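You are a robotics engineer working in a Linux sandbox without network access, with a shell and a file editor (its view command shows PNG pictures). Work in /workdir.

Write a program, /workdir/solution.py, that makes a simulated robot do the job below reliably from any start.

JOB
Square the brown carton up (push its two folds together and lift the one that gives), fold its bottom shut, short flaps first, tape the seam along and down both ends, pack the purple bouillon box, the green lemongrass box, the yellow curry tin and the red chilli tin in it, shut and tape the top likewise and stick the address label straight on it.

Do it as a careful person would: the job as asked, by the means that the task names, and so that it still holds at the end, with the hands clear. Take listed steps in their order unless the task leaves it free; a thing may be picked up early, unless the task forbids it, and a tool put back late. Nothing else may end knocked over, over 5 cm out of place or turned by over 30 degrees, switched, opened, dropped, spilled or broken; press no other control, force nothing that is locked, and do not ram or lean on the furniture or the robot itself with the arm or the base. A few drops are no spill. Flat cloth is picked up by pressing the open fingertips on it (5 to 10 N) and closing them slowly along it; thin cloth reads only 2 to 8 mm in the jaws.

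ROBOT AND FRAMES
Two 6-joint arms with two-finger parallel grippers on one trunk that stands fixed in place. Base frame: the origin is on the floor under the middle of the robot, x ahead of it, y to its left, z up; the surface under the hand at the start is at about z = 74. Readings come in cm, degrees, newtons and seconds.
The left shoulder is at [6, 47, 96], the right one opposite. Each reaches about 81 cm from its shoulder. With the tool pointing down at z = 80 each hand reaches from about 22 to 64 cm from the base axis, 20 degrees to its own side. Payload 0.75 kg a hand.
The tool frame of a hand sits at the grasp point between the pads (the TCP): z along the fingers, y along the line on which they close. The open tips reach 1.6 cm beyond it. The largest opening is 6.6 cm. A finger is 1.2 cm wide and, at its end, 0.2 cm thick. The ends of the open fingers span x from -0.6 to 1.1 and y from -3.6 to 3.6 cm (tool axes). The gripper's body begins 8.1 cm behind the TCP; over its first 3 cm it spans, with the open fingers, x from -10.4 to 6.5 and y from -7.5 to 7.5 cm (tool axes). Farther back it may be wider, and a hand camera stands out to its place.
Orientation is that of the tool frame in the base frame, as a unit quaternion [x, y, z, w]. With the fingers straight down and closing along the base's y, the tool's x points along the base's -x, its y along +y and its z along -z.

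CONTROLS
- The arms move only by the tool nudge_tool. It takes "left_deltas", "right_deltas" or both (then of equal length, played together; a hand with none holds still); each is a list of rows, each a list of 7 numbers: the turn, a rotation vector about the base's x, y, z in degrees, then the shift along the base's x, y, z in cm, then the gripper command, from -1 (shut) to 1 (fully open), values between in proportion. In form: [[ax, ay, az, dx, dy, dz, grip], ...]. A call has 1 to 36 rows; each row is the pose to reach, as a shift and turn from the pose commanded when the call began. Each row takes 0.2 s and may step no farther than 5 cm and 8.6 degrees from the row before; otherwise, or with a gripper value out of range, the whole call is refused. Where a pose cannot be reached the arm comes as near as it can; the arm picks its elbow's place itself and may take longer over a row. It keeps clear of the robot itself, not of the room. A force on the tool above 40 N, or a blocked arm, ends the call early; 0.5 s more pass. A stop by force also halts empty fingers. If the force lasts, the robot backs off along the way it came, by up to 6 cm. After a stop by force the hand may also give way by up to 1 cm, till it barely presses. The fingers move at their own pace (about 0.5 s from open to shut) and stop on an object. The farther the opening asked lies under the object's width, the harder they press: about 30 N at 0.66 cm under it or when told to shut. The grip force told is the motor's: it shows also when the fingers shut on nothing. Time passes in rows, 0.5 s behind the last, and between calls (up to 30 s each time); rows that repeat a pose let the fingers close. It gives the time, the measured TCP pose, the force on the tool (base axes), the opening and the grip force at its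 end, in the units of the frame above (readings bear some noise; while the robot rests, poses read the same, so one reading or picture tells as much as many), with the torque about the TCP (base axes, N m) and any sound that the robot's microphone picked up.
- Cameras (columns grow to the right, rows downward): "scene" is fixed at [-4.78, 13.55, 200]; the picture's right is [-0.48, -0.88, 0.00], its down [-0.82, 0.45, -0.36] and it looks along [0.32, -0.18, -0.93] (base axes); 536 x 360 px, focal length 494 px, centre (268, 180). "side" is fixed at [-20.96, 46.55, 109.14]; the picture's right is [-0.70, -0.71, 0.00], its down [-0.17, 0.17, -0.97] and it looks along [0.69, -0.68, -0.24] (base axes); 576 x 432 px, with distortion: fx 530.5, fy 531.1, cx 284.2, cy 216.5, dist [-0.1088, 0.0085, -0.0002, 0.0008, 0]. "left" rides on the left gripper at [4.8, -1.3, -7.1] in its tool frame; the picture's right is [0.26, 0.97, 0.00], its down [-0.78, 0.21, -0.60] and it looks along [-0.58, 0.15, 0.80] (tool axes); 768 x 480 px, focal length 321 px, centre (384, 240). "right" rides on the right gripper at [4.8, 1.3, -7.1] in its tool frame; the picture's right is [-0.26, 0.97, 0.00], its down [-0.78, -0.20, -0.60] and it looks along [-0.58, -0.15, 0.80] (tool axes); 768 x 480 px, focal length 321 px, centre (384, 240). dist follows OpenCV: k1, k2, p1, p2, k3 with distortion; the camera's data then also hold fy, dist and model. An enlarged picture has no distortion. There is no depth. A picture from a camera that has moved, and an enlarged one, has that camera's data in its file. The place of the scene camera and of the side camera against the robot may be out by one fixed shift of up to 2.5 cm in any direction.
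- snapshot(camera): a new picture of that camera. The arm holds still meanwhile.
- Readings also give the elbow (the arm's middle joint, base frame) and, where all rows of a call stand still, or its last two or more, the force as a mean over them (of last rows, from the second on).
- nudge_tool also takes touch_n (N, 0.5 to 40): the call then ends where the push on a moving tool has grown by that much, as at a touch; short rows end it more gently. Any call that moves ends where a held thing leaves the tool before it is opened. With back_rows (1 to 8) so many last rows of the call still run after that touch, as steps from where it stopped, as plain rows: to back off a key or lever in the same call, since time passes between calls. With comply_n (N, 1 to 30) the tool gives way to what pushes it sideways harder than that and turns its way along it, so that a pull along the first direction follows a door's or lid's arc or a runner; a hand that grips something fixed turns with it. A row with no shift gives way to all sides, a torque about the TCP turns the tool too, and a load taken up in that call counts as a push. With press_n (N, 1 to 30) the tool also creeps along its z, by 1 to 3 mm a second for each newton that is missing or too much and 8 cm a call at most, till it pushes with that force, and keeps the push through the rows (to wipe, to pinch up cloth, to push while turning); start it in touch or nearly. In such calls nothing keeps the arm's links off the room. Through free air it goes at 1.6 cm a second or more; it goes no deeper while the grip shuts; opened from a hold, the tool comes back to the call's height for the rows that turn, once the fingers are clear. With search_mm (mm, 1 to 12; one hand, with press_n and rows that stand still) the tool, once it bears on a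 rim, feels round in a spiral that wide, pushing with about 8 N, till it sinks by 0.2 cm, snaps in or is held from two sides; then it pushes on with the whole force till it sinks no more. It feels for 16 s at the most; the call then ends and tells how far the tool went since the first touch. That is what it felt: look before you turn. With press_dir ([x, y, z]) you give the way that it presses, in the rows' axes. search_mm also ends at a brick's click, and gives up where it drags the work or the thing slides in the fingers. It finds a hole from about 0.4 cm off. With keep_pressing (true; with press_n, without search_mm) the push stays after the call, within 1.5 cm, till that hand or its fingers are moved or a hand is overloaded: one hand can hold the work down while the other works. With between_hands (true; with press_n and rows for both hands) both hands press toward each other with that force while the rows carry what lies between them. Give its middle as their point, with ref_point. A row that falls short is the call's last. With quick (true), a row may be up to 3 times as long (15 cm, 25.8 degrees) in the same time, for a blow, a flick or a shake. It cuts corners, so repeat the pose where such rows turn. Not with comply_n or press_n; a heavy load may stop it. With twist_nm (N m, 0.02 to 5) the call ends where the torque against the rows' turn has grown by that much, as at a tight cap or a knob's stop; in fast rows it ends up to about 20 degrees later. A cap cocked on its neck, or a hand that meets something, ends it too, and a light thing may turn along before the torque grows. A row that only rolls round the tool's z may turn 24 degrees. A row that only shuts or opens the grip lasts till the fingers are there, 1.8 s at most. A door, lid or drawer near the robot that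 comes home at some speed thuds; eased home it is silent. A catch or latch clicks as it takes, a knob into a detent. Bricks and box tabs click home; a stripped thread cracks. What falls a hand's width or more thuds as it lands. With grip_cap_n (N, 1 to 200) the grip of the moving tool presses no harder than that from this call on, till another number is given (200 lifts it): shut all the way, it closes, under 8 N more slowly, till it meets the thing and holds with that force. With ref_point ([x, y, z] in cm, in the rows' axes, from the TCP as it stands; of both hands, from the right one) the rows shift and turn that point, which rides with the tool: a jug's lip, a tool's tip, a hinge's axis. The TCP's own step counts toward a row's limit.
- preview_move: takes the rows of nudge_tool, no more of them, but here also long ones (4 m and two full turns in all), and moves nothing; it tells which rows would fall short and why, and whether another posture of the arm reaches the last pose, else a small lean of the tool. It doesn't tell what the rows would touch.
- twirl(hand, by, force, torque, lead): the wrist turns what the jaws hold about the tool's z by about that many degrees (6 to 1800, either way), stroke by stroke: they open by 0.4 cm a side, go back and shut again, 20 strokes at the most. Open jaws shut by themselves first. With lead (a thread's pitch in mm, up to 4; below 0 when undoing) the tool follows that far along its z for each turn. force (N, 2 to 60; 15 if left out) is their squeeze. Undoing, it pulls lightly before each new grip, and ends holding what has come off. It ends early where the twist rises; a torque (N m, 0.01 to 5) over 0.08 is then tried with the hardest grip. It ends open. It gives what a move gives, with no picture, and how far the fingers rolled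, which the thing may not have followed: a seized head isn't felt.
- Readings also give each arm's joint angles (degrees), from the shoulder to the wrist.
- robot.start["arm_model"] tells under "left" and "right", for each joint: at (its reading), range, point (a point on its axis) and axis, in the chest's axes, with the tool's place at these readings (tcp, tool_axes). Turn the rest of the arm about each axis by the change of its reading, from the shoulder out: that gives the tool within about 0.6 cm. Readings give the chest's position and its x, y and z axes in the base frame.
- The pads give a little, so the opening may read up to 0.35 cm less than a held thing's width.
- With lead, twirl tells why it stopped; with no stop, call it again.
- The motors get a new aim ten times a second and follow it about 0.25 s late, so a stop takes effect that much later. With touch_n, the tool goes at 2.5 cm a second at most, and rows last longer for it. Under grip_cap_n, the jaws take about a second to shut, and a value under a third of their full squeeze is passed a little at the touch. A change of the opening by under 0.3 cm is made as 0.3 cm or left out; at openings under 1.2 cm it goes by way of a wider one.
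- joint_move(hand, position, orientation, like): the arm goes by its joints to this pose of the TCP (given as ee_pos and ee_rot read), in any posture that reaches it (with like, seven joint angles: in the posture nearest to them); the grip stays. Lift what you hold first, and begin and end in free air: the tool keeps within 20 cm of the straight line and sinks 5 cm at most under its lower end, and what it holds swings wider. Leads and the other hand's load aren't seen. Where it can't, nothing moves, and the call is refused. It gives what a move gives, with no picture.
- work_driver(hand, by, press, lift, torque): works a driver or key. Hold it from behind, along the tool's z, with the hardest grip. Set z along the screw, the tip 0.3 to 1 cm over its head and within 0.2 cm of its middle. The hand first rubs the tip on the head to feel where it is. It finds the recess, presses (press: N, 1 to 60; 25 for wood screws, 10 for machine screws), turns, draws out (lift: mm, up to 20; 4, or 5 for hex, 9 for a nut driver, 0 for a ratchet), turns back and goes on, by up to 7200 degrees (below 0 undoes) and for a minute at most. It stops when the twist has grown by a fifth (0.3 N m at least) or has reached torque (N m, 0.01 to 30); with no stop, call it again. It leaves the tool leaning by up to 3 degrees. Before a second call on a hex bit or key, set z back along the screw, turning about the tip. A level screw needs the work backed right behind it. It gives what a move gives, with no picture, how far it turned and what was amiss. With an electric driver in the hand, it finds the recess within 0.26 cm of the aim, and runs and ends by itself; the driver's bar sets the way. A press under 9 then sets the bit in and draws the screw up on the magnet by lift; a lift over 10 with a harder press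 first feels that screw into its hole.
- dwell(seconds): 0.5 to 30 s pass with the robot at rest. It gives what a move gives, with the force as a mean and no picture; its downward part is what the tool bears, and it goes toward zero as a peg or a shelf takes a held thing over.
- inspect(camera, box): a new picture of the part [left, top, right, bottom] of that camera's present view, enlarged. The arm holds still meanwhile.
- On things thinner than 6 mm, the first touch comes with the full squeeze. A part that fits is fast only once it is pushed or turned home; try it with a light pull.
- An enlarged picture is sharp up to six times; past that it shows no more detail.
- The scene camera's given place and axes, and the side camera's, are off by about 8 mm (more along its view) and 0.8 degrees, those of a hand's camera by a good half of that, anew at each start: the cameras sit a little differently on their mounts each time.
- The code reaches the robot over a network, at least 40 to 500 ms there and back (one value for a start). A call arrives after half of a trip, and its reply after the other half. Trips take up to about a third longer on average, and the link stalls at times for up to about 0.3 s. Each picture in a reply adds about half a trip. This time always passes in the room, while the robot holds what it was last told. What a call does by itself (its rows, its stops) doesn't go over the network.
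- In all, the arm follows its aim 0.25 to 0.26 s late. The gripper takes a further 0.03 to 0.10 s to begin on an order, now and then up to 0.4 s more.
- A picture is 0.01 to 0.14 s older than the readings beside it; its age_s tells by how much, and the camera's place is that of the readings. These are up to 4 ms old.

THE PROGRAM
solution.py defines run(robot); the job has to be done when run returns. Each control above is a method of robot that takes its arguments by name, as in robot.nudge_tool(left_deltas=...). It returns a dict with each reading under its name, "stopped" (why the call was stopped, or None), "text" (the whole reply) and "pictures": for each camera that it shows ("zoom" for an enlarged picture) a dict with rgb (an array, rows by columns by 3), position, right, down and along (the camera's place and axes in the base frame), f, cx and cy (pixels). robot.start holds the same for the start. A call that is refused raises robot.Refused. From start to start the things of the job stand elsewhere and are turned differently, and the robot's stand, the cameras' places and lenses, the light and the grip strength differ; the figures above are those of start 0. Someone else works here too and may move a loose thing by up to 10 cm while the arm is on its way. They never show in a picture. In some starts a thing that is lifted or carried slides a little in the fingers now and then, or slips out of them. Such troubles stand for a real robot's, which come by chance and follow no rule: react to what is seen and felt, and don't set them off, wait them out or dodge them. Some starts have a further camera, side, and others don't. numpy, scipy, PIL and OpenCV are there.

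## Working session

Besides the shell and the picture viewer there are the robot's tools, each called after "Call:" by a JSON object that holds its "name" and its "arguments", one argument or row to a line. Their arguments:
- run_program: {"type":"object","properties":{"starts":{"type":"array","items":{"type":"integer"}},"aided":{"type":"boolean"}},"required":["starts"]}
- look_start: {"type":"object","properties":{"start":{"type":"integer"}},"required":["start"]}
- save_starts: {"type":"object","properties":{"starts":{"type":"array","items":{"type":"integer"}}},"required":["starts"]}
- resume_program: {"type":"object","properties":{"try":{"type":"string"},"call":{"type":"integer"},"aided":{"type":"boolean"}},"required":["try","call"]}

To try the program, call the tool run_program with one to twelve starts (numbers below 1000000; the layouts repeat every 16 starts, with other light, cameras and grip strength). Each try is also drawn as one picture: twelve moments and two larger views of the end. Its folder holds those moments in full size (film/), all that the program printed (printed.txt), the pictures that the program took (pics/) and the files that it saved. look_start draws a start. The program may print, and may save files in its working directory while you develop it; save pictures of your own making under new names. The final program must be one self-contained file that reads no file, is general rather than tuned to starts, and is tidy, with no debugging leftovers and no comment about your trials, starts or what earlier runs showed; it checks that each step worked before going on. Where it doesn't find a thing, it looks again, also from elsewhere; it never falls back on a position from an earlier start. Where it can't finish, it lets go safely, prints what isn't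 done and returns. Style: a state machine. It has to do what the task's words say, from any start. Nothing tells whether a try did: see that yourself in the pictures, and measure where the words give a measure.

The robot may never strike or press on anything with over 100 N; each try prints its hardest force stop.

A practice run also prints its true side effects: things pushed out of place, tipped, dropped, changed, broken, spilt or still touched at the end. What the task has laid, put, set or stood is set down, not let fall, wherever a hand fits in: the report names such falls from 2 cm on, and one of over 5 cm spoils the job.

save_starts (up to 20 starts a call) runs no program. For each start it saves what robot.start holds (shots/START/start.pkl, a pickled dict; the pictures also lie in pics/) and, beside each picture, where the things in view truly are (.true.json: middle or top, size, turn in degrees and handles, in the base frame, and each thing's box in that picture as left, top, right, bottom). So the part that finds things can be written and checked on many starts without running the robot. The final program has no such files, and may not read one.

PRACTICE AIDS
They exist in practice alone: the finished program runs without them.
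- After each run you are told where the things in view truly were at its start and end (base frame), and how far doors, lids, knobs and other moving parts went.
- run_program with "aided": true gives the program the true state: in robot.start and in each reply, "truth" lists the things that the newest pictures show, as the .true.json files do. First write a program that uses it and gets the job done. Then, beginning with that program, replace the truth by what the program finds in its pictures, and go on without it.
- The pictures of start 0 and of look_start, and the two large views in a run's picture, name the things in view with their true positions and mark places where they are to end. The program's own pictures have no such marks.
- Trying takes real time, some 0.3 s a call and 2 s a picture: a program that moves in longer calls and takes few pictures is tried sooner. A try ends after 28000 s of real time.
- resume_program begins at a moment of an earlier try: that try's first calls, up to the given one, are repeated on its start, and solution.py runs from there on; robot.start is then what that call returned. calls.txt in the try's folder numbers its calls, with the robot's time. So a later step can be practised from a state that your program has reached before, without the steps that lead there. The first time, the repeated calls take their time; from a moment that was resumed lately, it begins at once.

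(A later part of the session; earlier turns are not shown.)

Call:
{"name": "run_program", "arguments": {
  "starts": [100,101,102,103,104,105,106,107,108,109],
  "aided": false
}}

```text
start 100: the program ran to its end; ended at 1271 s after 735 calls; force stops 0; side effects: none; picture: runs/136_start100/film.png
truly, at the start (base frame, cm): brown carton middle [38.2, -7.2, 74.2], turned -80.0 degrees; purple bouillon box middle [37.1, 15.9, 75.6], turned -93.0 degrees; brown carton inside top [33.8, -8.0, 81.8], turned -80.0 degrees; green lemongrass box middle [35.2, 26.6, 75.7], turned -9.0 degrees; yellow curry tin middle [47.3, 11.6, 75.9], turned 154.0 degrees; red chilli tin middle [47.1, 21.9, 75.8], turned 43.0 degrees; address label middle [57.5, 16.6, 81.5], turned -80.0 degrees; brown carton left wall middle [37.5, -3.8, 74.8], turned to 2.0 degrees (shut 90.0, open 0.0); brown carton left bottom flap middle [29.2, -5.3, 74.8], turned to 0.0 degrees (shut 90.0, open 0.0); brown carton front bottom flap middle [29.4, -8.8, 74.2], turned to 0.0 degrees (shut 90.0, open 0.0); blue toothpick holder middle [31.2, 38.5, 76.9], turned -90.0 degrees; brown carton left top flap middle [45.9, -2.3, 74.8], turned to 0.0 degrees (shut 90.0, open 0.0); brown carton front top flap middle [46.9, -5.7, 74.2], turned to 0.0 degrees (shut 90.0, open 0.0); brown carton back wall middle [40.8, -22.0, 75.1], turned to 178.0 degrees (shut 90.0, open 0.0); brown carton back bottom flap middle [32.1, -23.6, 75.1], turned to 0.0 degrees (shut 90.0, open 0.0); black pepper shaker middle [38.4, 41.5, 76.8], turned -90.0 degrees
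truly, at the end (base frame, cm): brown carton middle [47.9, -8.1, 79.2], turned -43.0 degrees; purple bouillon box middle [46.6, -11.8, 76.2], turned 130.0 degrees; brown carton inside top [42.6, -13.7, 74.8], turned -43.0 degrees; green lemongrass box middle [41.0, -16.8, 76.4], turned -43.0 degrees; yellow curry tin middle [45.8, -10.5, 79.6], turned -124.0 degrees; red chilli tin middle [40.5, -16.2, 79.9], turned 122.0 degrees; address label middle [45.1, -11.9, 84.6], turned -133.0 degrees; wooden leg middle [41.1, -69.4, 78.0], turned -90.0 degrees; wooden leg middle [41.1, -63.8, 78.0], turned -90.0 degrees; wooden leg middle [41.1, -75.0, 78.0], turned -90.0 degrees; green dip pot middle [31.2, 62.2, 75.8], turned -90.0 degrees; wooden leg middle [41.1, -58.2, 78.0], turned -90.0 degrees; thumb nut middle [34.1, -61.9, 74.6], turned -90.0 degrees; broth cup lid middle [38.4, 58.0, 75.4], turned -90.0 degrees; thumb nut middle [34.1, -56.3, 74.6], turned -90.0 degrees; yellow dip pot middle [31.2, 53.5, 75.8], turned -90.0 degrees
truly, parts that move: brown carton left wall turns from 90 (shut) to 0 (open) degrees: 2 at the start, 2 to 135 on the way, 88.4 at the end; brown carton left bottom flap turns from 90 (shut) to 0 (open) degrees: 0 at the start, 0 to 153.1 on the way, 89.7 at the end; brown carton front bottom flap turns from 90 (shut) to 0 (open) degrees: 0 at the start, 0 to 90.3 on the way, 90 at the end; brown carton left top flap turns from 90 (shut) to 0 (open) degrees: 0 at the start, 0 to 155.8 on the way, 93.2 at the end; brown carton front top flap turns from 90 (shut) to 0 (open) degrees: 0 at the start, -52.8 to 90.5 on the way, 90.4 at the end; brown carton back wall turns from 90 (shut) to 0 (open) degrees: 178 at the start, 45 to 178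 on the way, 91.6 at the end; brown carton back bottom flap turns from 90 (shut) to 0 (open) degrees: 0 at the start, -26.9 to 90.5 on the way, 90 at the end; brown carton right wall turns from 90 (shut) to 0 (open) degrees: 2 at the start, 2 to 89.8 on the way, 88.4 at the end
pack: the yellow curry tin is not where it was
The carton is packed, taped and labelled.

start 101: the program ran to its end; ended at 1055 s after 766 calls; force stops 0; side effects: none; picture: runs/136_start101/film.png
truly, at the start (base frame, cm): brown carton middle [37.3, -12.5, 74.2], turned -80.0 degrees; purple bouillon box middle [39.0, 12.4, 75.6], turned 7.0 degrees; brown carton inside top [32.9, -13.3, 81.8], turned -80.0 degrees; green lemongrass box middle [26.5, 11.8, 75.7], turned 120.0 degrees; yellow curry tin middle [43.1, 4.2, 75.9], turned -90.0 degrees; red chilli tin middle [56.9, -12.1, 75.8], turned -135.0 degrees; address label middle [57.0, 12.3, 81.5], turned -114.0 degrees; brown carton back wall middle [39.9, -27.3, 75.1], turned to 178.0 degrees (shut 90.0, open 0.0); brown carton back bottom flap middle [31.2, -28.8, 75.1], turned to 0.0 degrees (shut 90.0, open 0.0); blue toothpick holder middle [26.2, 28.5, 76.9], turned -90.0 degrees; brown carton front bottom flap middle [28.5, -14.1, 74.2], turned to 0.0 degrees (shut 90.0, open 0.0); brown carton left wall middle [36.7, -9.1, 74.8], turned to 2.0 degrees (shut 90.0, open 0.0); black pepper shaker middle [33.4, 31.5, 76.8], turned -90.0 degrees; brown carton back top flap middle [48.7, -25.7, 75.1], turned to 0.0 degrees (shut 90.0, open 0.0); brown carton left bottom flap middle [28.3, -10.5, 74.8], turned to 0.0 degrees (shut 90.0, open 0.0); brown carton front top flap middle [46.0, -11.0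, 74.2], turned to 0.0 degrees (shut 90.0, open 0.0)
truly, at the end (base frame, cm): brown carton middle [46.6, -6.5, 79.2], turned -44.0 degrees; purple bouillon box middle [43.2, -10.2, 76.3], turned 138.0 degrees; brown carton inside top [41.3, -12.1, 74.8], turned -44.0 degrees; green lemongrass box middle [39.3, -15.2, 76.4], turned 135.0 degrees; yellow curry tin middle [45.3, -9.2, 79.8], turned -170.0 degrees; red chilli tin middle [38.9, -14.5, 79.9], turned 3.0 degrees; address label middle [43.8, -10.4, 84.5], turned -133.0 degrees; wooden leg middle [36.1, -68.2, 78.0], turned -90.0 degrees; wooden leg middle [36.1, -73.8, 78.0], turned -90.0 degrees; wooden leg middle [36.1, -79.4, 78.0], turned -90.0 degrees; thumb nut middle [29.1, -66.3, 74.6], turned -90.0 degrees; thumb nut middle [29.1, -71.9, 74.6], turned -90.0 degrees; wooden leg middle [36.1, -85.0, 78.0], turned -90.0 degrees; thumb nut middle [29.1, -77.5, 74.6], turned -90.0 degrees; steel drip dish middle [49.6, -68.5, 75.0], turned -90.0 degrees; snuffer lid middle [27.1, -85.4, 75.1], turned -90.0 degrees
truly, parts that move: brown carton back wall turns from 90 (shut) to 0 (open) degrees: 178 at the start, 45 to 178 on the way, 92.5 at the end; brown carton back bottom flap turns from 90 (shut) to 0 (open) degrees: 0 at the start, -30.1 to 90.4 on the way, 90 at the end; brown carton front bottom flap turns from 90 (shut) to 0 (open) degrees: 0 at the start, -1.2 to 90.4 on the way, 90 at the end; brown carton left wall turns from 90 (shut) to 0 (open) degrees: 2 at the start, 2 to 135 on the way, 87.5 at the end; brown carton back top flap turns from 90 (shut) to 0 (open) degrees: 0 at the start, -54.4 to 90.5 on the way, 90.4 at the end; brown carton left bottom flap turns from 90 (shut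) to 0 (open) degrees: 0 at the start, 0 to 156.5 on the way, 89.7 at the end; brown carton front top flap turns from 90 (shut) to 0 (open) degrees: 0 at the start, -53.5 to 90.4 on the way, 90.4 at the end; brown carton left top flap turns from 90 (shut) to 0 (open) degrees: 0 at the start, 0 to 152.8 on the way, 90.8 at the end
The carton is packed, taped and labelled.

start 102: the program ran to its end; ended at 1137 s after 719 calls; force stops 0; side effects: none; picture: runs/136_start102/film.png
truly, at the start (base frame, cm): brown carton middle [37.5, -5.0, 74.2], turned -102.0 degrees; purple bouillon box middle [31.8, 18.1, 75.6], turned 37.0 degrees; brown carton inside top [33.2, -4.1, 81.8], turned -102.0 degrees; green lemongrass box middle [44.8, 26.2, 75.7], turned -152.0 degrees; yellow curry tin middle [45.3, 13.7, 75.9], turned 52.0 degrees; red chilli tin middle [55.3, 8.2, 75.8], turned 130.0 degrees; address label middle [60.6, 20.3, 81.5], turned -89.0 degrees; brown carton left wall middle [38.2, -1.6, 74.8], turned to 2.0 degrees (shut 90.0, open 0.0); brown carton back wall middle [34.4, -19.7, 75.1], turned to 178.0 degrees (shut 90.0, open 0.0); brown carton front bottom flap middle [28.8, -3.2, 74.2], turned to 0.0 degrees (shut 90.0, open 0.0); brown carton left bottom flap middle [29.9, 0.1, 74.8], turned to 0.0 degrees (shut 90.0, open 0.0); brown carton back bottom flap middle [25.7, -17.9, 75.1], turned to 0.0 degrees (shut 90.0, open 0.0); brown carton front top flap middle [46.2, -6.9, 74.2], turned to 0.0 degrees (shut 90.0, open 0.0); brown carton left top flap middle [46.6, -3.4, 74.8], turned to 0.0 degrees (shut 90.0, open 0.0); brown carton back top flap middle [43.1, -21.5, 75.1], turned to 0.0 degrees (shut 90.0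, open 0.0); blue toothpick holder middle [26.2, 38.5, 76.9], turned -90.0 degrees
truly, at the end (base frame, cm): brown carton middle [46.8, -7.9, 79.2], turned -43.0 degrees; purple bouillon box middle [44.6, -11.3, 76.3], turned -45.0 degrees; brown carton inside top [41.5, -13.5, 74.8], turned -43.0 degrees; green lemongrass box middle [39.5, -16.6, 76.4], turned 137.0 degrees; yellow curry tin middle [44.7, -9.8, 79.8], turned 126.0 degrees; red chilli tin middle [39.4, -16.5, 79.9], turned 69.0 degrees; address label middle [43.8, -12.3, 84.5], turned -133.0 degrees; wooden leg middle [36.1, -69.4, 78.0], turned -90.0 degrees; wooden leg middle [36.1, -63.8, 78.0], turned -90.0 degrees; wooden leg middle [36.1, -75.0, 78.0], turned -90.0 degrees; wooden leg middle [36.1, -58.2, 78.0], turned -90.0 degrees; thumb nut middle [29.1, -67.5, 74.6], turned -90.0 degrees; green dip pot middle [26.2, 62.2, 75.8], turned -90.0 degrees; thumb nut middle [29.1, -61.9, 74.6], turned -90.0 degrees; snuffer lid middle [27.1, -75.4, 75.1], turned -90.0 degrees; broth cup lid middle [33.4, 58.0, 75.4], turned -90.0 degrees
truly, parts that move: brown carton left wall turns from 90 (shut) to 0 (open) degrees: 2 at the start, 2 to 135 on the way, 87.5 at the end; brown carton back wall turns from 90 (shut) to 0 (open) degrees: 178 at the start, 45 to 178 on the way, 92.5 at the end; brown carton front bottom flap turns from 90 (shut) to 0 (open) degrees: 0 at the start, -1.5 to 90.4 on the way, 90 at the end; brown carton left bottom flap turns from 90 (shut) to 0 (open) degrees: 0 at the start, 0 to 156.2 on the way, 89.7 at the end; brown carton back bottom flap turns from 90 (shut) to 0 (open) degrees: 0 at the start, -27.8 to 90.5 on the way, 90 at the end; brown carton front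 top flap turns from 90 (shut) to 0 (open) degrees: 0 at the start, -53.1 to 90.4 on the way, 90.4 at the end; brown carton left top flap turns from 90 (shut) to 0 (open) degrees: 0 at the start, 0 to 153.3 on the way, 91.3 at the end; brown carton back top flap turns from 90 (shut) to 0 (open) degrees: 0 at the start, -53.1 to 90.4 on the way, 90.3 at the end
pack: stopped in row 4 (left hand): the held thing left the tool; the commanded pose is now the measured one
while letting go: lost the green lemongrass box
The carton is packed, taped and labelled.

start 103: the program ran to its end; ended at 1120 s after 815 calls; force stops 0; side effects: none; picture: runs/136_start103/film.png
truly, at the start (base frame, cm): brown carton middle [49.2, -17.8, 74.2], turned -107.0 degrees; purple bouillon box middle [26.9, -7.8, 75.6], turned 107.0 degrees; brown carton inside top [45.0, -16.5, 81.8], turned -107.0 degrees; green lemongrass box middle [26.4, 12.0, 75.7], turned -57.0 degrees; yellow curry tin middle [42.3, 2.2, 75.9], turned -106.0 degrees; red chilli tin middle [44.3, 13.0, 75.8], turned 22.0 degrees; address label middle [55.7, 8.0, 81.5], turned -66.0 degrees; brown carton left bottom flap middle [42.2, -11.9, 74.8], turned to 0.0 degrees (shut 90.0, open 0.0); label feeder middle [58.1, 9.0, 77.7], turned -66.0 degrees; blue toothpick holder middle [26.2, 28.5, 76.9], turned -90.0 degrees; brown carton front bottom flap middle [40.8, -15.1, 74.2], turned to 0.0 degrees (shut 90.0, open 0.0); black pepper shaker middle [33.4, 31.5, 76.8], turned -90.0 degrees; brown carton back bottom flap middle [36.3, -29.5, 75.1], turned to 0.0 degrees (shut 90.0, open 0.0); brown carton left wall middle [50.3, -14.4, 74.8], turned to 2.0 degrees (shut 90.0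, open 0.0); brown carton back wall middle [44.8, -32.1, 75.1], turned to 178.0 degrees (shut 90.0, open 0.0); small sherry glass middle [26.2, 35.5, 76.8], turned -90.0 degrees
truly, at the end (base frame, cm): brown carton middle [50.9, -12.8, 79.2], turned -49.0 degrees; purple bouillon box middle [47.9, -15.1, 76.3], turned -41.0 degrees; brown carton inside top [45.2, -17.8, 74.8], turned -49.0 degrees; green lemongrass box middle [42.5, -20.1, 76.4], turned -46.0 degrees; yellow curry tin middle [48.6, -14.3, 79.8], turned 114.0 degrees; red chilli tin middle [42.8, -20.3, 79.9], turned 100.0 degrees; address label middle [47.9, -16.4, 84.6], turned -140.0 degrees; wooden leg middle [36.1, -68.2, 78.0], turned -90.0 degrees; wooden leg middle [36.1, -73.8, 78.0], turned -90.0 degrees; wooden leg middle [36.1, -79.4, 78.0], turned -90.0 degrees; thumb nut middle [29.1, -71.9, 74.6], turned -90.0 degrees; thumb nut middle [29.1, -66.3, 74.6], turned -90.0 degrees; wooden leg middle [36.1, -85.0, 78.0], turned -90.0 degrees; thumb nut middle [29.1, -77.5, 74.6], turned -90.0 degrees; snuffer lid middle [27.1, -85.4, 75.1], turned -90.0 degrees; steel drip dish middle [49.6, -68.5, 75.0], turned -90.0 degrees
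truly, parts that move: brown carton left bottom flap turns from 90 (shut) to 0 (open) degrees: 0 at the start, 0 to 153.4 on the way, 89.7 at the end; brown carton front bottom flap turns from 90 (shut) to 0 (open) degrees: 0 at the start, -1.5 to 90.3 on the way, 90 at the end; brown carton back bottom flap turns from 90 (shut) to 0 (open) degrees: 0 at the start, -22.4 to 90.5 on the way, 90 at the end; brown carton left wall turns from 90 (shut) to 0 (open) degrees: 2 at the start, 2 to 135 on the way, 87.5 at the end; brown carton back wall turns from 90 (shut) to 0 (open) degrees: 178 at the start, 45 to 178 on the way, 92.5 at the end; brown carton left top flap turns from 90 (shut) to 0 (open) degrees: 0 at the start, 0 to 154.8 on the way, 92.2 at the end; brown carton front top flap turns from 90 (shut) to 0 (open) degrees: 0 at the start, -54.1 to 90.4 on the way, 90.4 at the end; brown carton right bottom flap turns from 90 (shut) to 0 (open) degrees: -0 at the start, -0.3 to 158.4 on the way, 89.8 at the end
pack: the purple bouillon box is not where it was
The carton is packed, taped and labelled.

start 104: the program ran to its end; ended at 1123 s after 749 calls; force stops 0; side effects: none; picture: runs/136_start104/film.png
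truly, at the start (base frame, cm): brown carton middle [43.1, -2.4, 74.2], turned -76.0 degrees; purple bouillon box middle [36.5, 14.4, 75.6], turned 177.0 degrees; brown carton inside top [38.8, -3.4, 81.8], turned -76.0 degrees; green lemongrass box middle [39.8, 23.9, 75.7], turned 159.0 degrees; yellow curry tin middle [52.4, 16.5, 75.9], turned -108.0 degrees; red chilli tin middle [52.5, 27.2, 75.8], turned 156.0 degrees; address label middle [62.8, 21.6, 81.5], turned -105.0 degrees; brown carton left bottom flap middle [34.1, -1.0, 74.8], turned to 0.0 degrees (shut 90.0, open 0.0); brown carton front bottom flap middle [34.5, -4.5, 74.2], turned to 0.0 degrees (shut 90.0, open 0.0); brown carton left wall middle [42.3, 1.0, 74.8], turned to 2.0 degrees (shut 90.0, open 0.0); brown carton back bottom flap middle [38.0, -19.0, 75.1], turned to 0.0 degrees (shut 90.0, open 0.0); brown carton back wall middle [46.6, -17.0, 75.1], turned to 178.0 degrees (shut 90.0, open 0.0); brown carton left top flap middle [50.6, 3.0, 74.8], turned to 0.0 degrees (shut 90.0, open 0.0); brown carton front top flap middle [51.8, -0.3, 74.2], turned to 0.0 degrees (shut 90.0, open 0.0); brown carton back top flap middle [55.3, -14.9, 75.1], turned to 0.0 degrees (shut 90.0, open 0.0); red tape gun middle [49.3, -33.8, 76.9], turned 7.0 degrees
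truly, at the end (base frame, cm): brown carton middle [34.1, -19.1, 86.6], turned -43.0 degrees; purple bouillon box middle [36.5, 14.4, 75.6], turned 177.0 degrees; brown carton inside top [39.4, -13.5, 91.1], turned -43.0 degrees; green lemongrass box middle [39.8, 23.9, 75.7], turned 159.0 degrees; yellow curry tin middle [52.4, 16.5, 75.9], turned -108.0 degrees; red chilli tin middle [52.5, 27.2, 75.8], turned 156.0 degrees; address label middle [62.8, 21.6, 81.5], turned -105.0 degrees; green dip pot middle [36.2, 67.2, 75.8], turned -90.0 degrees; wooden leg middle [46.1, -70.0, 78.0], turned -90.0 degrees; wooden leg middle [46.1, -64.4, 78.0], turned -90.0 degrees; snuffer lid middle [37.1, -70.4, 75.1], turned -90.0 degrees; yellow dip pot middle [36.2, 58.5, 75.8], turned -90.0 degrees; thumb nut middle [39.1, -62.5, 74.6], turned -90.0 degrees; brass flame cover middle [38.1, -78.8, 74.9], turned -90.0 degrees; wooden leg middle [46.1, -58.8, 78.0], turned -90.0 degrees; broth cup lid middle [43.4, 63.0, 75.4], turned -90.0 degrees
truly, parts that move: brown carton left bottom flap turns from 90 (shut) to 0 (open) degrees: 0 at the start, 0 to 155 on the way, 91.8 at the end; brown carton front bottom flap turns from 90 (shut) to 0 (open) degrees: 0 at the start, -1.5 to 90.4 on the way, 90.3 at the end; brown carton left wall turns from 90 (shut) to 0 (open) degrees: 2 at the start, 2 to 135 on the way, 87.4 at the end; brown carton back bottom flap turns from 90 (shut) to 0 (open) degrees: 0 at the start, -29.7 to 90.5 on the way, 90.5 at the end; brown carton back wall turns from 90 (shut) to 0 (open) degrees: 178 at the start, 45 to 178 on the way, 92.6 at the end; brown carton left top flap turns from 90 (shut) to 0 (open) degrees: 0 at the start, 0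 to 0 on the way, -0 at the end; brown carton front top flap turns from 90 (shut) to 0 (open) degrees: 0 at the start, -0.1 to 11.1 on the way, 0.3 at the end; brown carton back top flap turns from 90 (shut) to 0 (open) degrees: 0 at the start, -1.9 to 2 on the way, 0.7 at the end
check_tape: the tape does not cover the seam and both ends
check_tape: the tape does not cover the seam and both ends
check_tape: the tape does not cover the seam and both ends
check_tape: the tape does not cover the seam and both ends
check_tape: the tape does not cover the seam and both ends
check_tape: the tape does not cover the seam and both ends
Not done: tape its bottom, pack the goods, fold its top, tape its top, stick the label on.

start 105: the program ran to its end; ended at 1035 s after 753 calls; force stops 0; side effects: none; picture: runs/136_start105/film.png
truly, at the start (base frame, cm): brown carton middle [48.3, -12.5, 74.2], turned -102.0 degrees; purple bouillon box middle [27.0, -9.3, 75.6], turned -124.0 degrees; brown carton inside top [43.9, -11.6, 81.8], turned -102.0 degrees; green lemongrass box middle [29.3, 8.9, 75.7], turned 153.0 degrees; yellow curry tin middle [44.8, 7.2, 75.9], turned -115.0 degrees; red chilli tin middle [36.9, 17.5, 75.8], turned 82.0 degrees; address label middle [56.7, 9.0, 81.5], turned -103.0 degrees; brown carton back bottom flap middle [36.5, -25.3, 75.1], turned to 0.0 degrees (shut 90.0, open 0.0); brown carton front bottom flap middle [39.6, -10.6, 74.2], turned to 0.0 degrees (shut 90.0, open 0.0); brown carton left bottom flap middle [40.7, -7.3, 74.8], turned to 0.0 degrees (shut 90.0, open 0.0); brown carton back wall middle [45.2, -27.1, 75.1], turned to 178.0 degrees (shut 90.0, open 0.0); brown carton left wall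 middle [49.0, -9.0, 74.8], turned to 2.0 degrees (shut 90.0, open 0.0); blue toothpick holder middle [26.2, 28.5, 76.9], turned -90.0 degrees; black pepper shaker middle [33.4, 31.5, 76.8], turned -90.0 degrees; brown carton back top flap middle [53.9, -29.0, 75.1], turned to 0.0 degrees (shut 90.0, open 0.0); brown carton left top flap middle [57.3, -10.8, 74.8], turned to 0.0 degrees (shut 90.0, open 0.0)
truly, at the end (base frame, cm): brown carton middle [46.8, -8.3, 79.2], turned -44.0 degrees; purple bouillon box middle [43.6, -12.2, 76.3], turned 136.0 degrees; brown carton inside top [41.5, -13.8, 74.8], turned -44.0 degrees; green lemongrass box middle [38.8, -16.6, 76.4], turned -43.0 degrees; yellow curry tin middle [43.6, -11.3, 79.8], turned -39.0 degrees; red chilli tin middle [39.1, -16.7, 79.9], turned 159.0 degrees; address label middle [44.1, -11.9, 84.5], turned -134.0 degrees; wooden leg middle [36.1, -68.2, 78.0], turned -90.0 degrees; wooden leg middle [36.1, -73.8, 78.0], turned -90.0 degrees; wooden leg middle [36.1, -79.4, 78.0], turned -90.0 degrees; thumb nut middle [29.1, -66.3, 74.6], turned -90.0 degrees; thumb nut middle [29.1, -71.9, 74.6], turned -90.0 degrees; wooden leg middle [36.1, -85.0, 78.0], turned -90.0 degrees; thumb nut middle [29.1, -77.5, 74.6], turned -90.0 degrees; green dip pot middle [26.2, 52.2, 75.8], turned -90.0 degrees; snuffer lid middle [27.1, -85.4, 75.1], turned -90.0 degrees
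truly, parts that move: brown carton back bottom flap turns from 90 (shut) to 0 (open) degrees: 0 at the start, -25.2 to 90.5 on the way, 90 at the end; brown carton front bottom flap turns from 90 (shut) to 0 (open) degrees: 0 at the start, -1.5 to 90.4 on the way, 90 at the end; brown carton left bottom flap turns from 90 (shut) to 0 (open) degrees: 0 at the start, 0 to 155.9 on the way, 89.7 at the end; brown carton back wall turns from 90 (shut) to 0 (open) degrees: 178 at the start, 45 to 178 on the way, 92.5 at the end; brown carton left wall turns from 90 (shut) to 0 (open) degrees: 2 at the start, 2 to 135 on the way, 87.5 at the end; brown carton back top flap turns from 90 (shut) to 0 (open) degrees: 0 at the start, -53.4 to 90.4 on the way, 90.3 at the end; brown carton left top flap turns from 90 (shut) to 0 (open) degrees: 0 at the start, 0 to 156.5 on the way, 92.8 at the end; brown carton right wall turns from 90 (shut) to 0 (open) degrees: 2 at the start, 2 to 88.6 on the way, 87.5 at the end
The carton is packed, taped and labelled.

start 106: the program ran to its end; ended at 262 s after 232 calls; force stops 0; side effects: none; picture: runs/136_start106/film.png
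truly, at the start (base frame, cm): purple bouillon box middle [28.0, 6.3, 75.6], turned -37.0 degrees; brown carton inside top [28.8, -19.2, 81.8], turned -61.0 degrees; green lemongrass box middle [30.4, 16.5, 75.7], turned 3.0 degrees; yellow curry tin middle [50.6, 1.6, 75.9], turned 10.0 degrees; red chilli tin middle [39.7, 4.4, 75.8], turned 39.0 degrees; address label middle [57.0, 13.5, 81.5], turned -88.0 degrees; brown carton back wall middle [39.9, -30.2, 75.1], turned to 178.0 degrees (shut 90.0, open 0.0); brown carton left top flap middle [38.5, -9.9, 74.8], turned to 0.0 degrees (shut 90.0, open 0.0); brown carton left wall middle [31.0, -13.9, 74.8], turned to 2.0 degrees (shut 90.0, open 0.0); brown carton back bottom flap middle [32.1, -34.4, 75.1], turned to 0.0 degrees (shut 90.0, open 0.0); brown carton back top flap middle [47.7, -25.9, 75.1], turned to 0.0 degrees (shut 90.0, open 0.0); brown carton front bottom flap middle [24.9, -21.3, 74.2], turned to 0.0 degrees (shut 90.0, open 0.0); brown carton right wall middle [41.6, -33.3, 74.4], turned to 2.0 degrees (shut 90.0, open 0.0); brown carton left bottom flap middle [23.6, -18.0, 74.8], turned to 0.0 degrees (shut 90.0, open 0.0); brown carton front top flap middle [40.5, -12.8, 74.2], turned to 0.0 degrees (shut 90.0, open 0.0); brown carton right bottom flap middle [34.1, -37.3, 74.4], turned to -0.0 degrees (shut 90.0, open 0.0)
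truly, at the end (base frame, cm): brown carton middle [45.0, -13.1, 74.2], turned -73.0 degrees; purple bouillon box middle [28.0, 6.3, 75.6], turned -37.0 degrees; brown carton inside top [40.7, -14.4, 81.8], turned -73.0 degrees; green lemongrass box middle [30.4, 16.5, 75.7], turned 3.0 degrees; yellow curry tin middle [48.0, 7.8, 75.9], turned 10.0 degrees; red chilli tin middle [39.7, 4.4, 75.8], turned 39.0 degrees; address label middle [57.0, 13.5, 81.5], turned -88.0 degrees; wooden leg middle [36.1, -68.2, 78.0], turned -90.0 degrees; wooden leg middle [36.1, -79.4, 78.0], turned -90.0 degrees; thumb nut middle [29.1, -66.3, 74.6], turned -90.0 degrees; thumb nut middle [29.1, -71.9, 74.6], turned -90.0 degrees; wooden leg middle [36.1, -85.0, 78.0], turned -90.0 degrees; red tape gun middle [39.1, -51.2, 76.9], turned 9.0 degrees; snuffer lid middle [27.1, -85.4, 75.1], turned -90.0 degrees; steel drip dish middle [49.6, -68.5, 75.0], turned -90.0 degrees; green dip pot middle [26.2, 52.2, 75.8], turned -90.0 degrees
truly, parts that move: brown carton back wall turns from 90 (shut) to 0 (open) degrees: 178 at the start, 178 to 178 on the way, 178 at the end; brown carton left top flap turns from 90 (shut) to 0 (open) degrees: 0 at the start, 0 to 0 on the way, 0 at the end; brown carton left wall turns from 90 (shut) to 0 (open) degrees: 2 at the start, 2 to 2 on the way, 2 at the end; brown carton back bottom flap turns from 90 (shut) to 0 (open) degrees: 0 at the start, 0 to 0 on the way, 0 at the end; brown carton back top flap turns from 90 (shut) to 0 (open) degrees: 0 at the start, -1.8 to 0 on the way, -1.3 at the end; brown carton front bottom flap turns from 90 (shut) to 0 (open) degrees: 0 at the start, 0 to 0 on the way, 0 at the end; brown carton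 right wall turns from 90 (shut) to 0 (open) degrees: 2 at the start, 2 to 2 on the way, 2 at the end; brown carton left bottom flap turns from 90 (shut) to 0 (open) degrees: 0 at the start, 0 to 0 on the way, 0 at the end
make_room: the carton did not follow the hand
make_room: the carton did not follow the hand
make_room: the carton did not follow the hand
make_room: the carton did not follow the hand
make_room: the carton did not follow the hand
Not done: square the carton, fold its bottom, tape its bottom, pack the goods, fold its top, tape its top, stick the label on.

start 107: the program ran to its end; ended at 1077 s after 863 calls; force stops 0; side effects: kit gun is still touched; picture: runs/136_start107/film.png
truly, at the start (base frame, cm): brown carton middle [36.9, -10.5, 74.2], turned -75.0 degrees; purple bouillon box middle [36.1, 9.2, 75.6], turned -2.0 degrees; brown carton inside top [32.6, -11.6, 81.8], turned -75.0 degrees; green lemongrass box middle [32.8, 19.5, 75.7], turned -74.0 degrees; yellow curry tin middle [52.4, 10.1, 75.9], turned -25.0 degrees; red chilli tin middle [51.6, 21.8, 75.8], turned 17.0 degrees; address label middle [63.4, 15.3, 81.5], turned -101.0 degrees; brown carton left wall middle [36.0, -7.1, 74.8], turned to 2.0 degrees (shut 90.0, open 0.0); brown carton left bottom flap middle [27.8, -9.2, 74.8], turned to 0.0 degrees (shut 90.0, open 0.0); brown carton front bottom flap middle [28.3, -12.7, 74.2], turned to 0.0 degrees (shut 90.0, open 0.0); brown carton left top flap middle [44.2, -4.9, 74.8], turned to 0.0 degrees (shut 90.0, open 0.0); blue toothpick holder middle [31.2, 33.5, 76.9], turned -90.0 degrees; brown carton front top flap middle [45.5, -8.2, 74.2], turned to 0.0 degrees (shut 90.0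, open 0.0); black pepper shaker middle [38.4, 36.5, 76.8], turned -90.0 degrees; brown carton back wall middle [40.7, -25.0, 75.1], turned to 178.0 degrees (shut 90.0, open 0.0); brown carton back bottom flap middle [32.1, -27.2, 75.1], turned to 0.0 degrees (shut 90.0, open 0.0)
truly, at the end (base frame, cm): brown carton middle [45.8, -8.4, 79.2], turned -46.0 degrees; purple bouillon box middle [43.1, -11.3, 76.3], turned -49.0 degrees; brown carton inside top [40.3, -13.8, 74.8], turned -46.0 degrees; green lemongrass box middle [37.9, -16.6, 76.4], turned 134.0 degrees; yellow curry tin middle [44.6, -11.1, 79.8], turned -89.0 degrees; red chilli tin middle [38.4, -16.6, 79.9], turned -93.0 degrees; address label middle [63.4, 15.3, 81.5], turned -101.0 degrees; wooden leg middle [41.1, -68.8, 78.0], turned -90.0 degrees; wooden leg middle [41.1, -74.4, 78.0], turned -90.0 degrees; wooden leg middle [41.1, -63.2, 78.0], turned -90.0 degrees; wooden leg middle [41.1, -80.0, 78.0], turned -90.0 degrees; thumb nut middle [34.1, -66.9, 74.6], turned -90.0 degrees; thumb nut middle [34.1, -72.5, 74.6], turned -90.0 degrees; thumb nut middle [34.1, -61.3, 74.6], turned -90.0 degrees; green dip pot middle [31.2, 57.2, 75.8], turned -90.0 degrees; snuffer lid middle [32.1, -80.4, 75.1], turned -90.0 degrees
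truly, parts that move: brown carton left wall turns from 90 (shut) to 0 (open) degrees: 2 at the start, 2 to 135 on the way, 87.4 at the end; brown carton left bottom flap turns from 90 (shut) to 0 (open) degrees: 0 at the start, 0 to 142.3 on the way, 89.7 at the end; brown carton front bottom flap turns from 90 (shut) to 0 (open) degrees: 0 at the start, -1.5 to 90.3 on the way, 90 at the end; brown carton left top flap turns from 90 (shut) to 0 (open) degrees: 0 at the start, 0 to 153.5 on the way, 91.1 at the end; brown carton front top flap turns from 90 (shut) to 0 (open) degrees: 0 at the start, -53 to 90.4 on the way, 53.3 at the end; brown carton back wall turns from 90 (shut) to 0 (open) degrees: 178 at the start, 45 to 178 on the way, 92.6 at the end; brown carton back bottom flap turns from 90 (shut) to 0 (open) degrees: 0 at the start, -27.2 to 90.4 on the way, 90 at the end; brown carton back top flap turns from 90 (shut) to 0 (open) degrees: 0 at the start, -53.8 to 90.5 on the way, 53.3 at the end
return_gun: stopped in row 5 (right hand): the held thing left the tool; the commanded pose is now the measured one
fetch_gun: did not find the tape gun
find_gun: no way to get at the fallen gun
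find_gun: no way to get at the fallen gun
find_gun: no way to get at the fallen gun
find_gun: no way to get at the fallen gun
fetch_gun: did not find the tape gun
fetch_gun: did not find the tape gun
fetch_gun: did not find the tape gun
fetch_gun: did not find the tape gun
fetch_gun: did not find the tape gun
Not done: tape its top, stick the label on, put the gun back.

start 108: the program ran to its end; ended at 1193 s after 838 calls; force stops 0; side effects: none; picture: runs/136_start108/film.png
truly, at the start (base frame, cm): brown carton middle [44.7, -16.9, 74.2], turned -100.0 degrees; purple bouillon box middle [27.9, 3.5, 75.6], turned -11.0 degrees; brown carton inside top [40.3, -16.2, 81.8], turned -100.0 degrees; green lemongrass box middle [28.2, 14.9, 75.7], turned -58.0 degrees; yellow curry tin middle [42.8, 2.9, 75.9], turned -108.0 degrees; red chilli tin middle [41.8, 12.6, 75.8], turned 168.0 degrees; address label middle [52.9, 11.5, 81.5], turned -93.0 degrees; brown carton left bottom flap middle [36.9, -12.1, 74.8], turned to 0.0 degrees (shut 90.0, open 0.0); brown carton front bottom flap middle [35.9, -15.5, 74.2], turned to 0.0 degrees (shut 90.0, open 0.0); brown carton back bottom flap middle [33.4, -30.3, 75.1], turned to 0.0 degrees (shut 90.0, open 0.0); brown carton left wall middle [45.2, -13.5, 74.8], turned to 2.0 degrees (shut 90.0, open 0.0); blue toothpick holder middle [26.2, 28.5, 76.9], turned -90.0 degrees; brown carton right bottom flap middle [33.2, -33.8, 74.4], turned to -0.0 degrees (shut 90.0, open 0.0); brown carton back wall middle [42.2, -31.7, 75.1], turned to 178.0 degrees (shut 90.0, open 0.0); black pepper shaker middle [33.4, 31.5, 76.8], turned -90.0 degrees; brown carton left top flap middle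 [53.6, -14.9, 74.8], turned to 0.0 degrees (shut 90.0, open 0.0)
truly, at the end (base frame, cm): brown carton middle [45.6, -7.3, 79.2], turned -39.0 degrees; purple bouillon box middle [43.8, -10.3, 76.3], turned 138.0 degrees; brown carton inside top [40.8, -13.2, 74.8], turned -39.0 degrees; green lemongrass box middle [39.2, -16.7, 76.4], turned 141.0 degrees; yellow curry tin middle [43.8, -9.4, 79.8], turned 78.0 degrees; red chilli tin middle [38.7, -16.4, 79.9], turned -109.0 degrees; address label middle [43.4, -11.8, 84.5], turned -129.0 degrees; wooden leg middle [36.1, -68.2, 78.0], turned -90.0 degrees; wooden leg middle [36.1, -73.8, 78.0], turned -90.0 degrees; wooden leg middle [36.1, -79.4, 78.0], turned -90.0 degrees; thumb nut middle [29.1, -66.3, 74.6], turned -90.0 degrees; thumb nut middle [29.1, -71.9, 74.6], turned -90.0 degrees; wooden leg middle [36.1, -85.0, 78.0], turned -90.0 degrees; thumb nut middle [29.1, -77.5, 74.6], turned -90.0 degrees; green dip pot middle [26.2, 52.2, 75.8], turned -90.0 degrees; snuffer lid middle [27.1, -85.4, 75.1], turned -90.0 degrees
truly, parts that move: brown carton left bottom flap turns from 90 (shut) to 0 (open) degrees: 0 at the start, 0 to 149.4 on the way, 89.7 at the end; brown carton front bottom flap turns from 90 (shut) to 0 (open) degrees: 0 at the start, -1.5 to 90.3 on the way, 90 at the end; brown carton back bottom flap turns from 90 (shut) to 0 (open) degrees: 0 at the start, -29.1 to 90.4 on the way, 90 at the end; brown carton left wall turns from 90 (shut) to 0 (open) degrees: 2 at the start, 2 to 135 on the way, 87.5 at the end; brown carton right bottom flap turns from 90 (shut) to 0 (open) degrees: -0 at the start, -0.1 to 156.1 on the way, 89.7 at the end; brown carton back wall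 turns from 90 (shut) to 0 (open) degrees: 178 at the start, 45 to 178 on the way, 92.5 at the end; brown carton left top flap turns from 90 (shut) to 0 (open) degrees: 0 at the start, 0 to 154.6 on the way, 92.3 at the end; brown carton front top flap turns from 90 (shut) to 0 (open) degrees: 0 at the start, -53 to 90.4 on the way, 90.4 at the end
stand_up: the back flap is not between the fingers
pack: stopped in row 4 (right hand): the held thing left the tool; the commanded pose is now the measured one
while letting go: lost the yellow curry tin
The carton is packed, taped and labelled.

start 109: the program ran to its end; ended at 1462 s after 957 calls; force stops 0; side effects: none; picture: runs/136_start109/film.png
truly, at the start (base frame, cm): brown carton middle [42.7, -23.6, 74.2], turned -82.0 degrees; purple bouillon box middle [33.8, -0.9, 75.6], turned 157.0 degrees; brown carton inside top [38.3, -24.2, 81.8], turned -82.0 degrees; green lemongrass box middle [32.9, 10.7, 75.7], turned -48.0 degrees; yellow curry tin middle [44.5, -6.1, 75.9], turned -116.0 degrees; red chilli tin middle [52.9, 10.4, 75.8], turned -53.0 degrees; address label middle [61.4, 6.8, 81.5], turned -93.0 degrees; brown carton left bottom flap middle [33.8, -21.4, 74.8], turned to 0.0 degrees (shut 90.0, open 0.0); brown carton left wall middle [42.2, -20.1, 74.8], turned to 2.0 degrees (shut 90.0, open 0.0); brown carton front bottom flap middle [33.9, -24.9, 74.2], turned to 0.0 degrees (shut 90.0, open 0.0); brown carton left top flap middle [50.6, -18.9, 74.8], turned to 0.0 degrees (shut 90.0, open 0.0); brown carton front top flap middle [51.5, -22.3, 74.2], turned to 0.0 degrees (shut 90.0, open 0.0); brown carton back bottom flap middle [36.1, -39.7, 75.1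], turned to 0.0 degrees (shut 90.0, open 0.0); brown carton back wall middle [44.9, -38.4, 75.1], turned to 178.0 degrees (shut 90.0, open 0.0); blue toothpick holder middle [31.2, 23.5, 76.9], turned -90.0 degrees; brown carton right bottom flap middle [37.0, -43.1, 74.4], turned to -0.0 degrees (shut 90.0, open 0.0)
truly, at the end (base frame, cm): brown carton middle [47.4, -7.8, 79.2], turned -42.0 degrees; purple bouillon box middle [44.7, -10.8, 76.3], turned 140.0 degrees; brown carton inside top [42.2, -13.5, 74.8], turned -42.0 degrees; green lemongrass box middle [40.2, -16.5, 76.4], turned -42.0 degrees; yellow curry tin middle [45.1, -10.3, 79.8], turned 82.0 degrees; red chilli tin middle [40.3, -16.4, 79.9], turned -159.0 degrees; address label middle [45.3, -11.7, 84.5], turned -132.0 degrees; wooden leg middle [41.1, -73.2, 78.0], turned -90.0 degrees; wooden leg middle [41.1, -78.8, 78.0], turned -90.0 degrees; wooden leg middle [41.1, -84.4, 78.0], turned -90.0 degrees; thumb nut middle [34.1, -82.5, 74.6], turned -90.0 degrees; wooden leg middle [41.1, -90.0, 78.0], turned -90.0 degrees; green dip pot middle [31.2, 47.2, 75.8], turned -90.0 degrees; snuffer lid middle [32.1, -90.4, 75.1], turned -90.0 degrees; steel drip dish middle [54.6, -73.5, 75.0], turned -90.0 degrees; red tape gun middle [55.0, -59.2, 76.9], turned 5.0 degrees
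truly, parts that move: brown carton left bottom flap turns from 90 (shut) to 0 (open) degrees: 0 at the start, 0 to 149.9 on the way, 89.7 at the end; brown carton left wall turns from 90 (shut) to 0 (open) degrees: 2 at the start, 2 to 135 on the way, 87.5 at the end; brown carton front bottom flap turns from 90 (shut) to 0 (open) degrees: 0 at the start, -0.2 to 90.4 on the way, 90 at the end; brown carton left top flap turns from 90 (shut) to 0 (open) degrees: 0 at the start, 0 to 152.5 on the way, 91 at the end; brown carton front top flap turns from 90 (shut) to 0 (open) degrees: 0 at the start, -52.4 to 90.4 on the way, 90.4 at the end; brown carton back bottom flap turns from 90 (shut) to 0 (open) degrees: 0 at the start, -21.5 to 90.4 on the way, 90 at the end; brown carton back wall turns from 90 (shut) to 0 (open) degrees: 178 at the start, 45 to 178 on the way, 92.5 at the end; brown carton right bottom flap turns from 90 (shut) to 0 (open) degrees: -0 at the start, -0.2 to 155.2 on the way, 89.7 at the end
stand_up: the back flap is not between the fingers
hang_gun: cannot see how the gun hangs
The carton is packed, taped and labelled.
```

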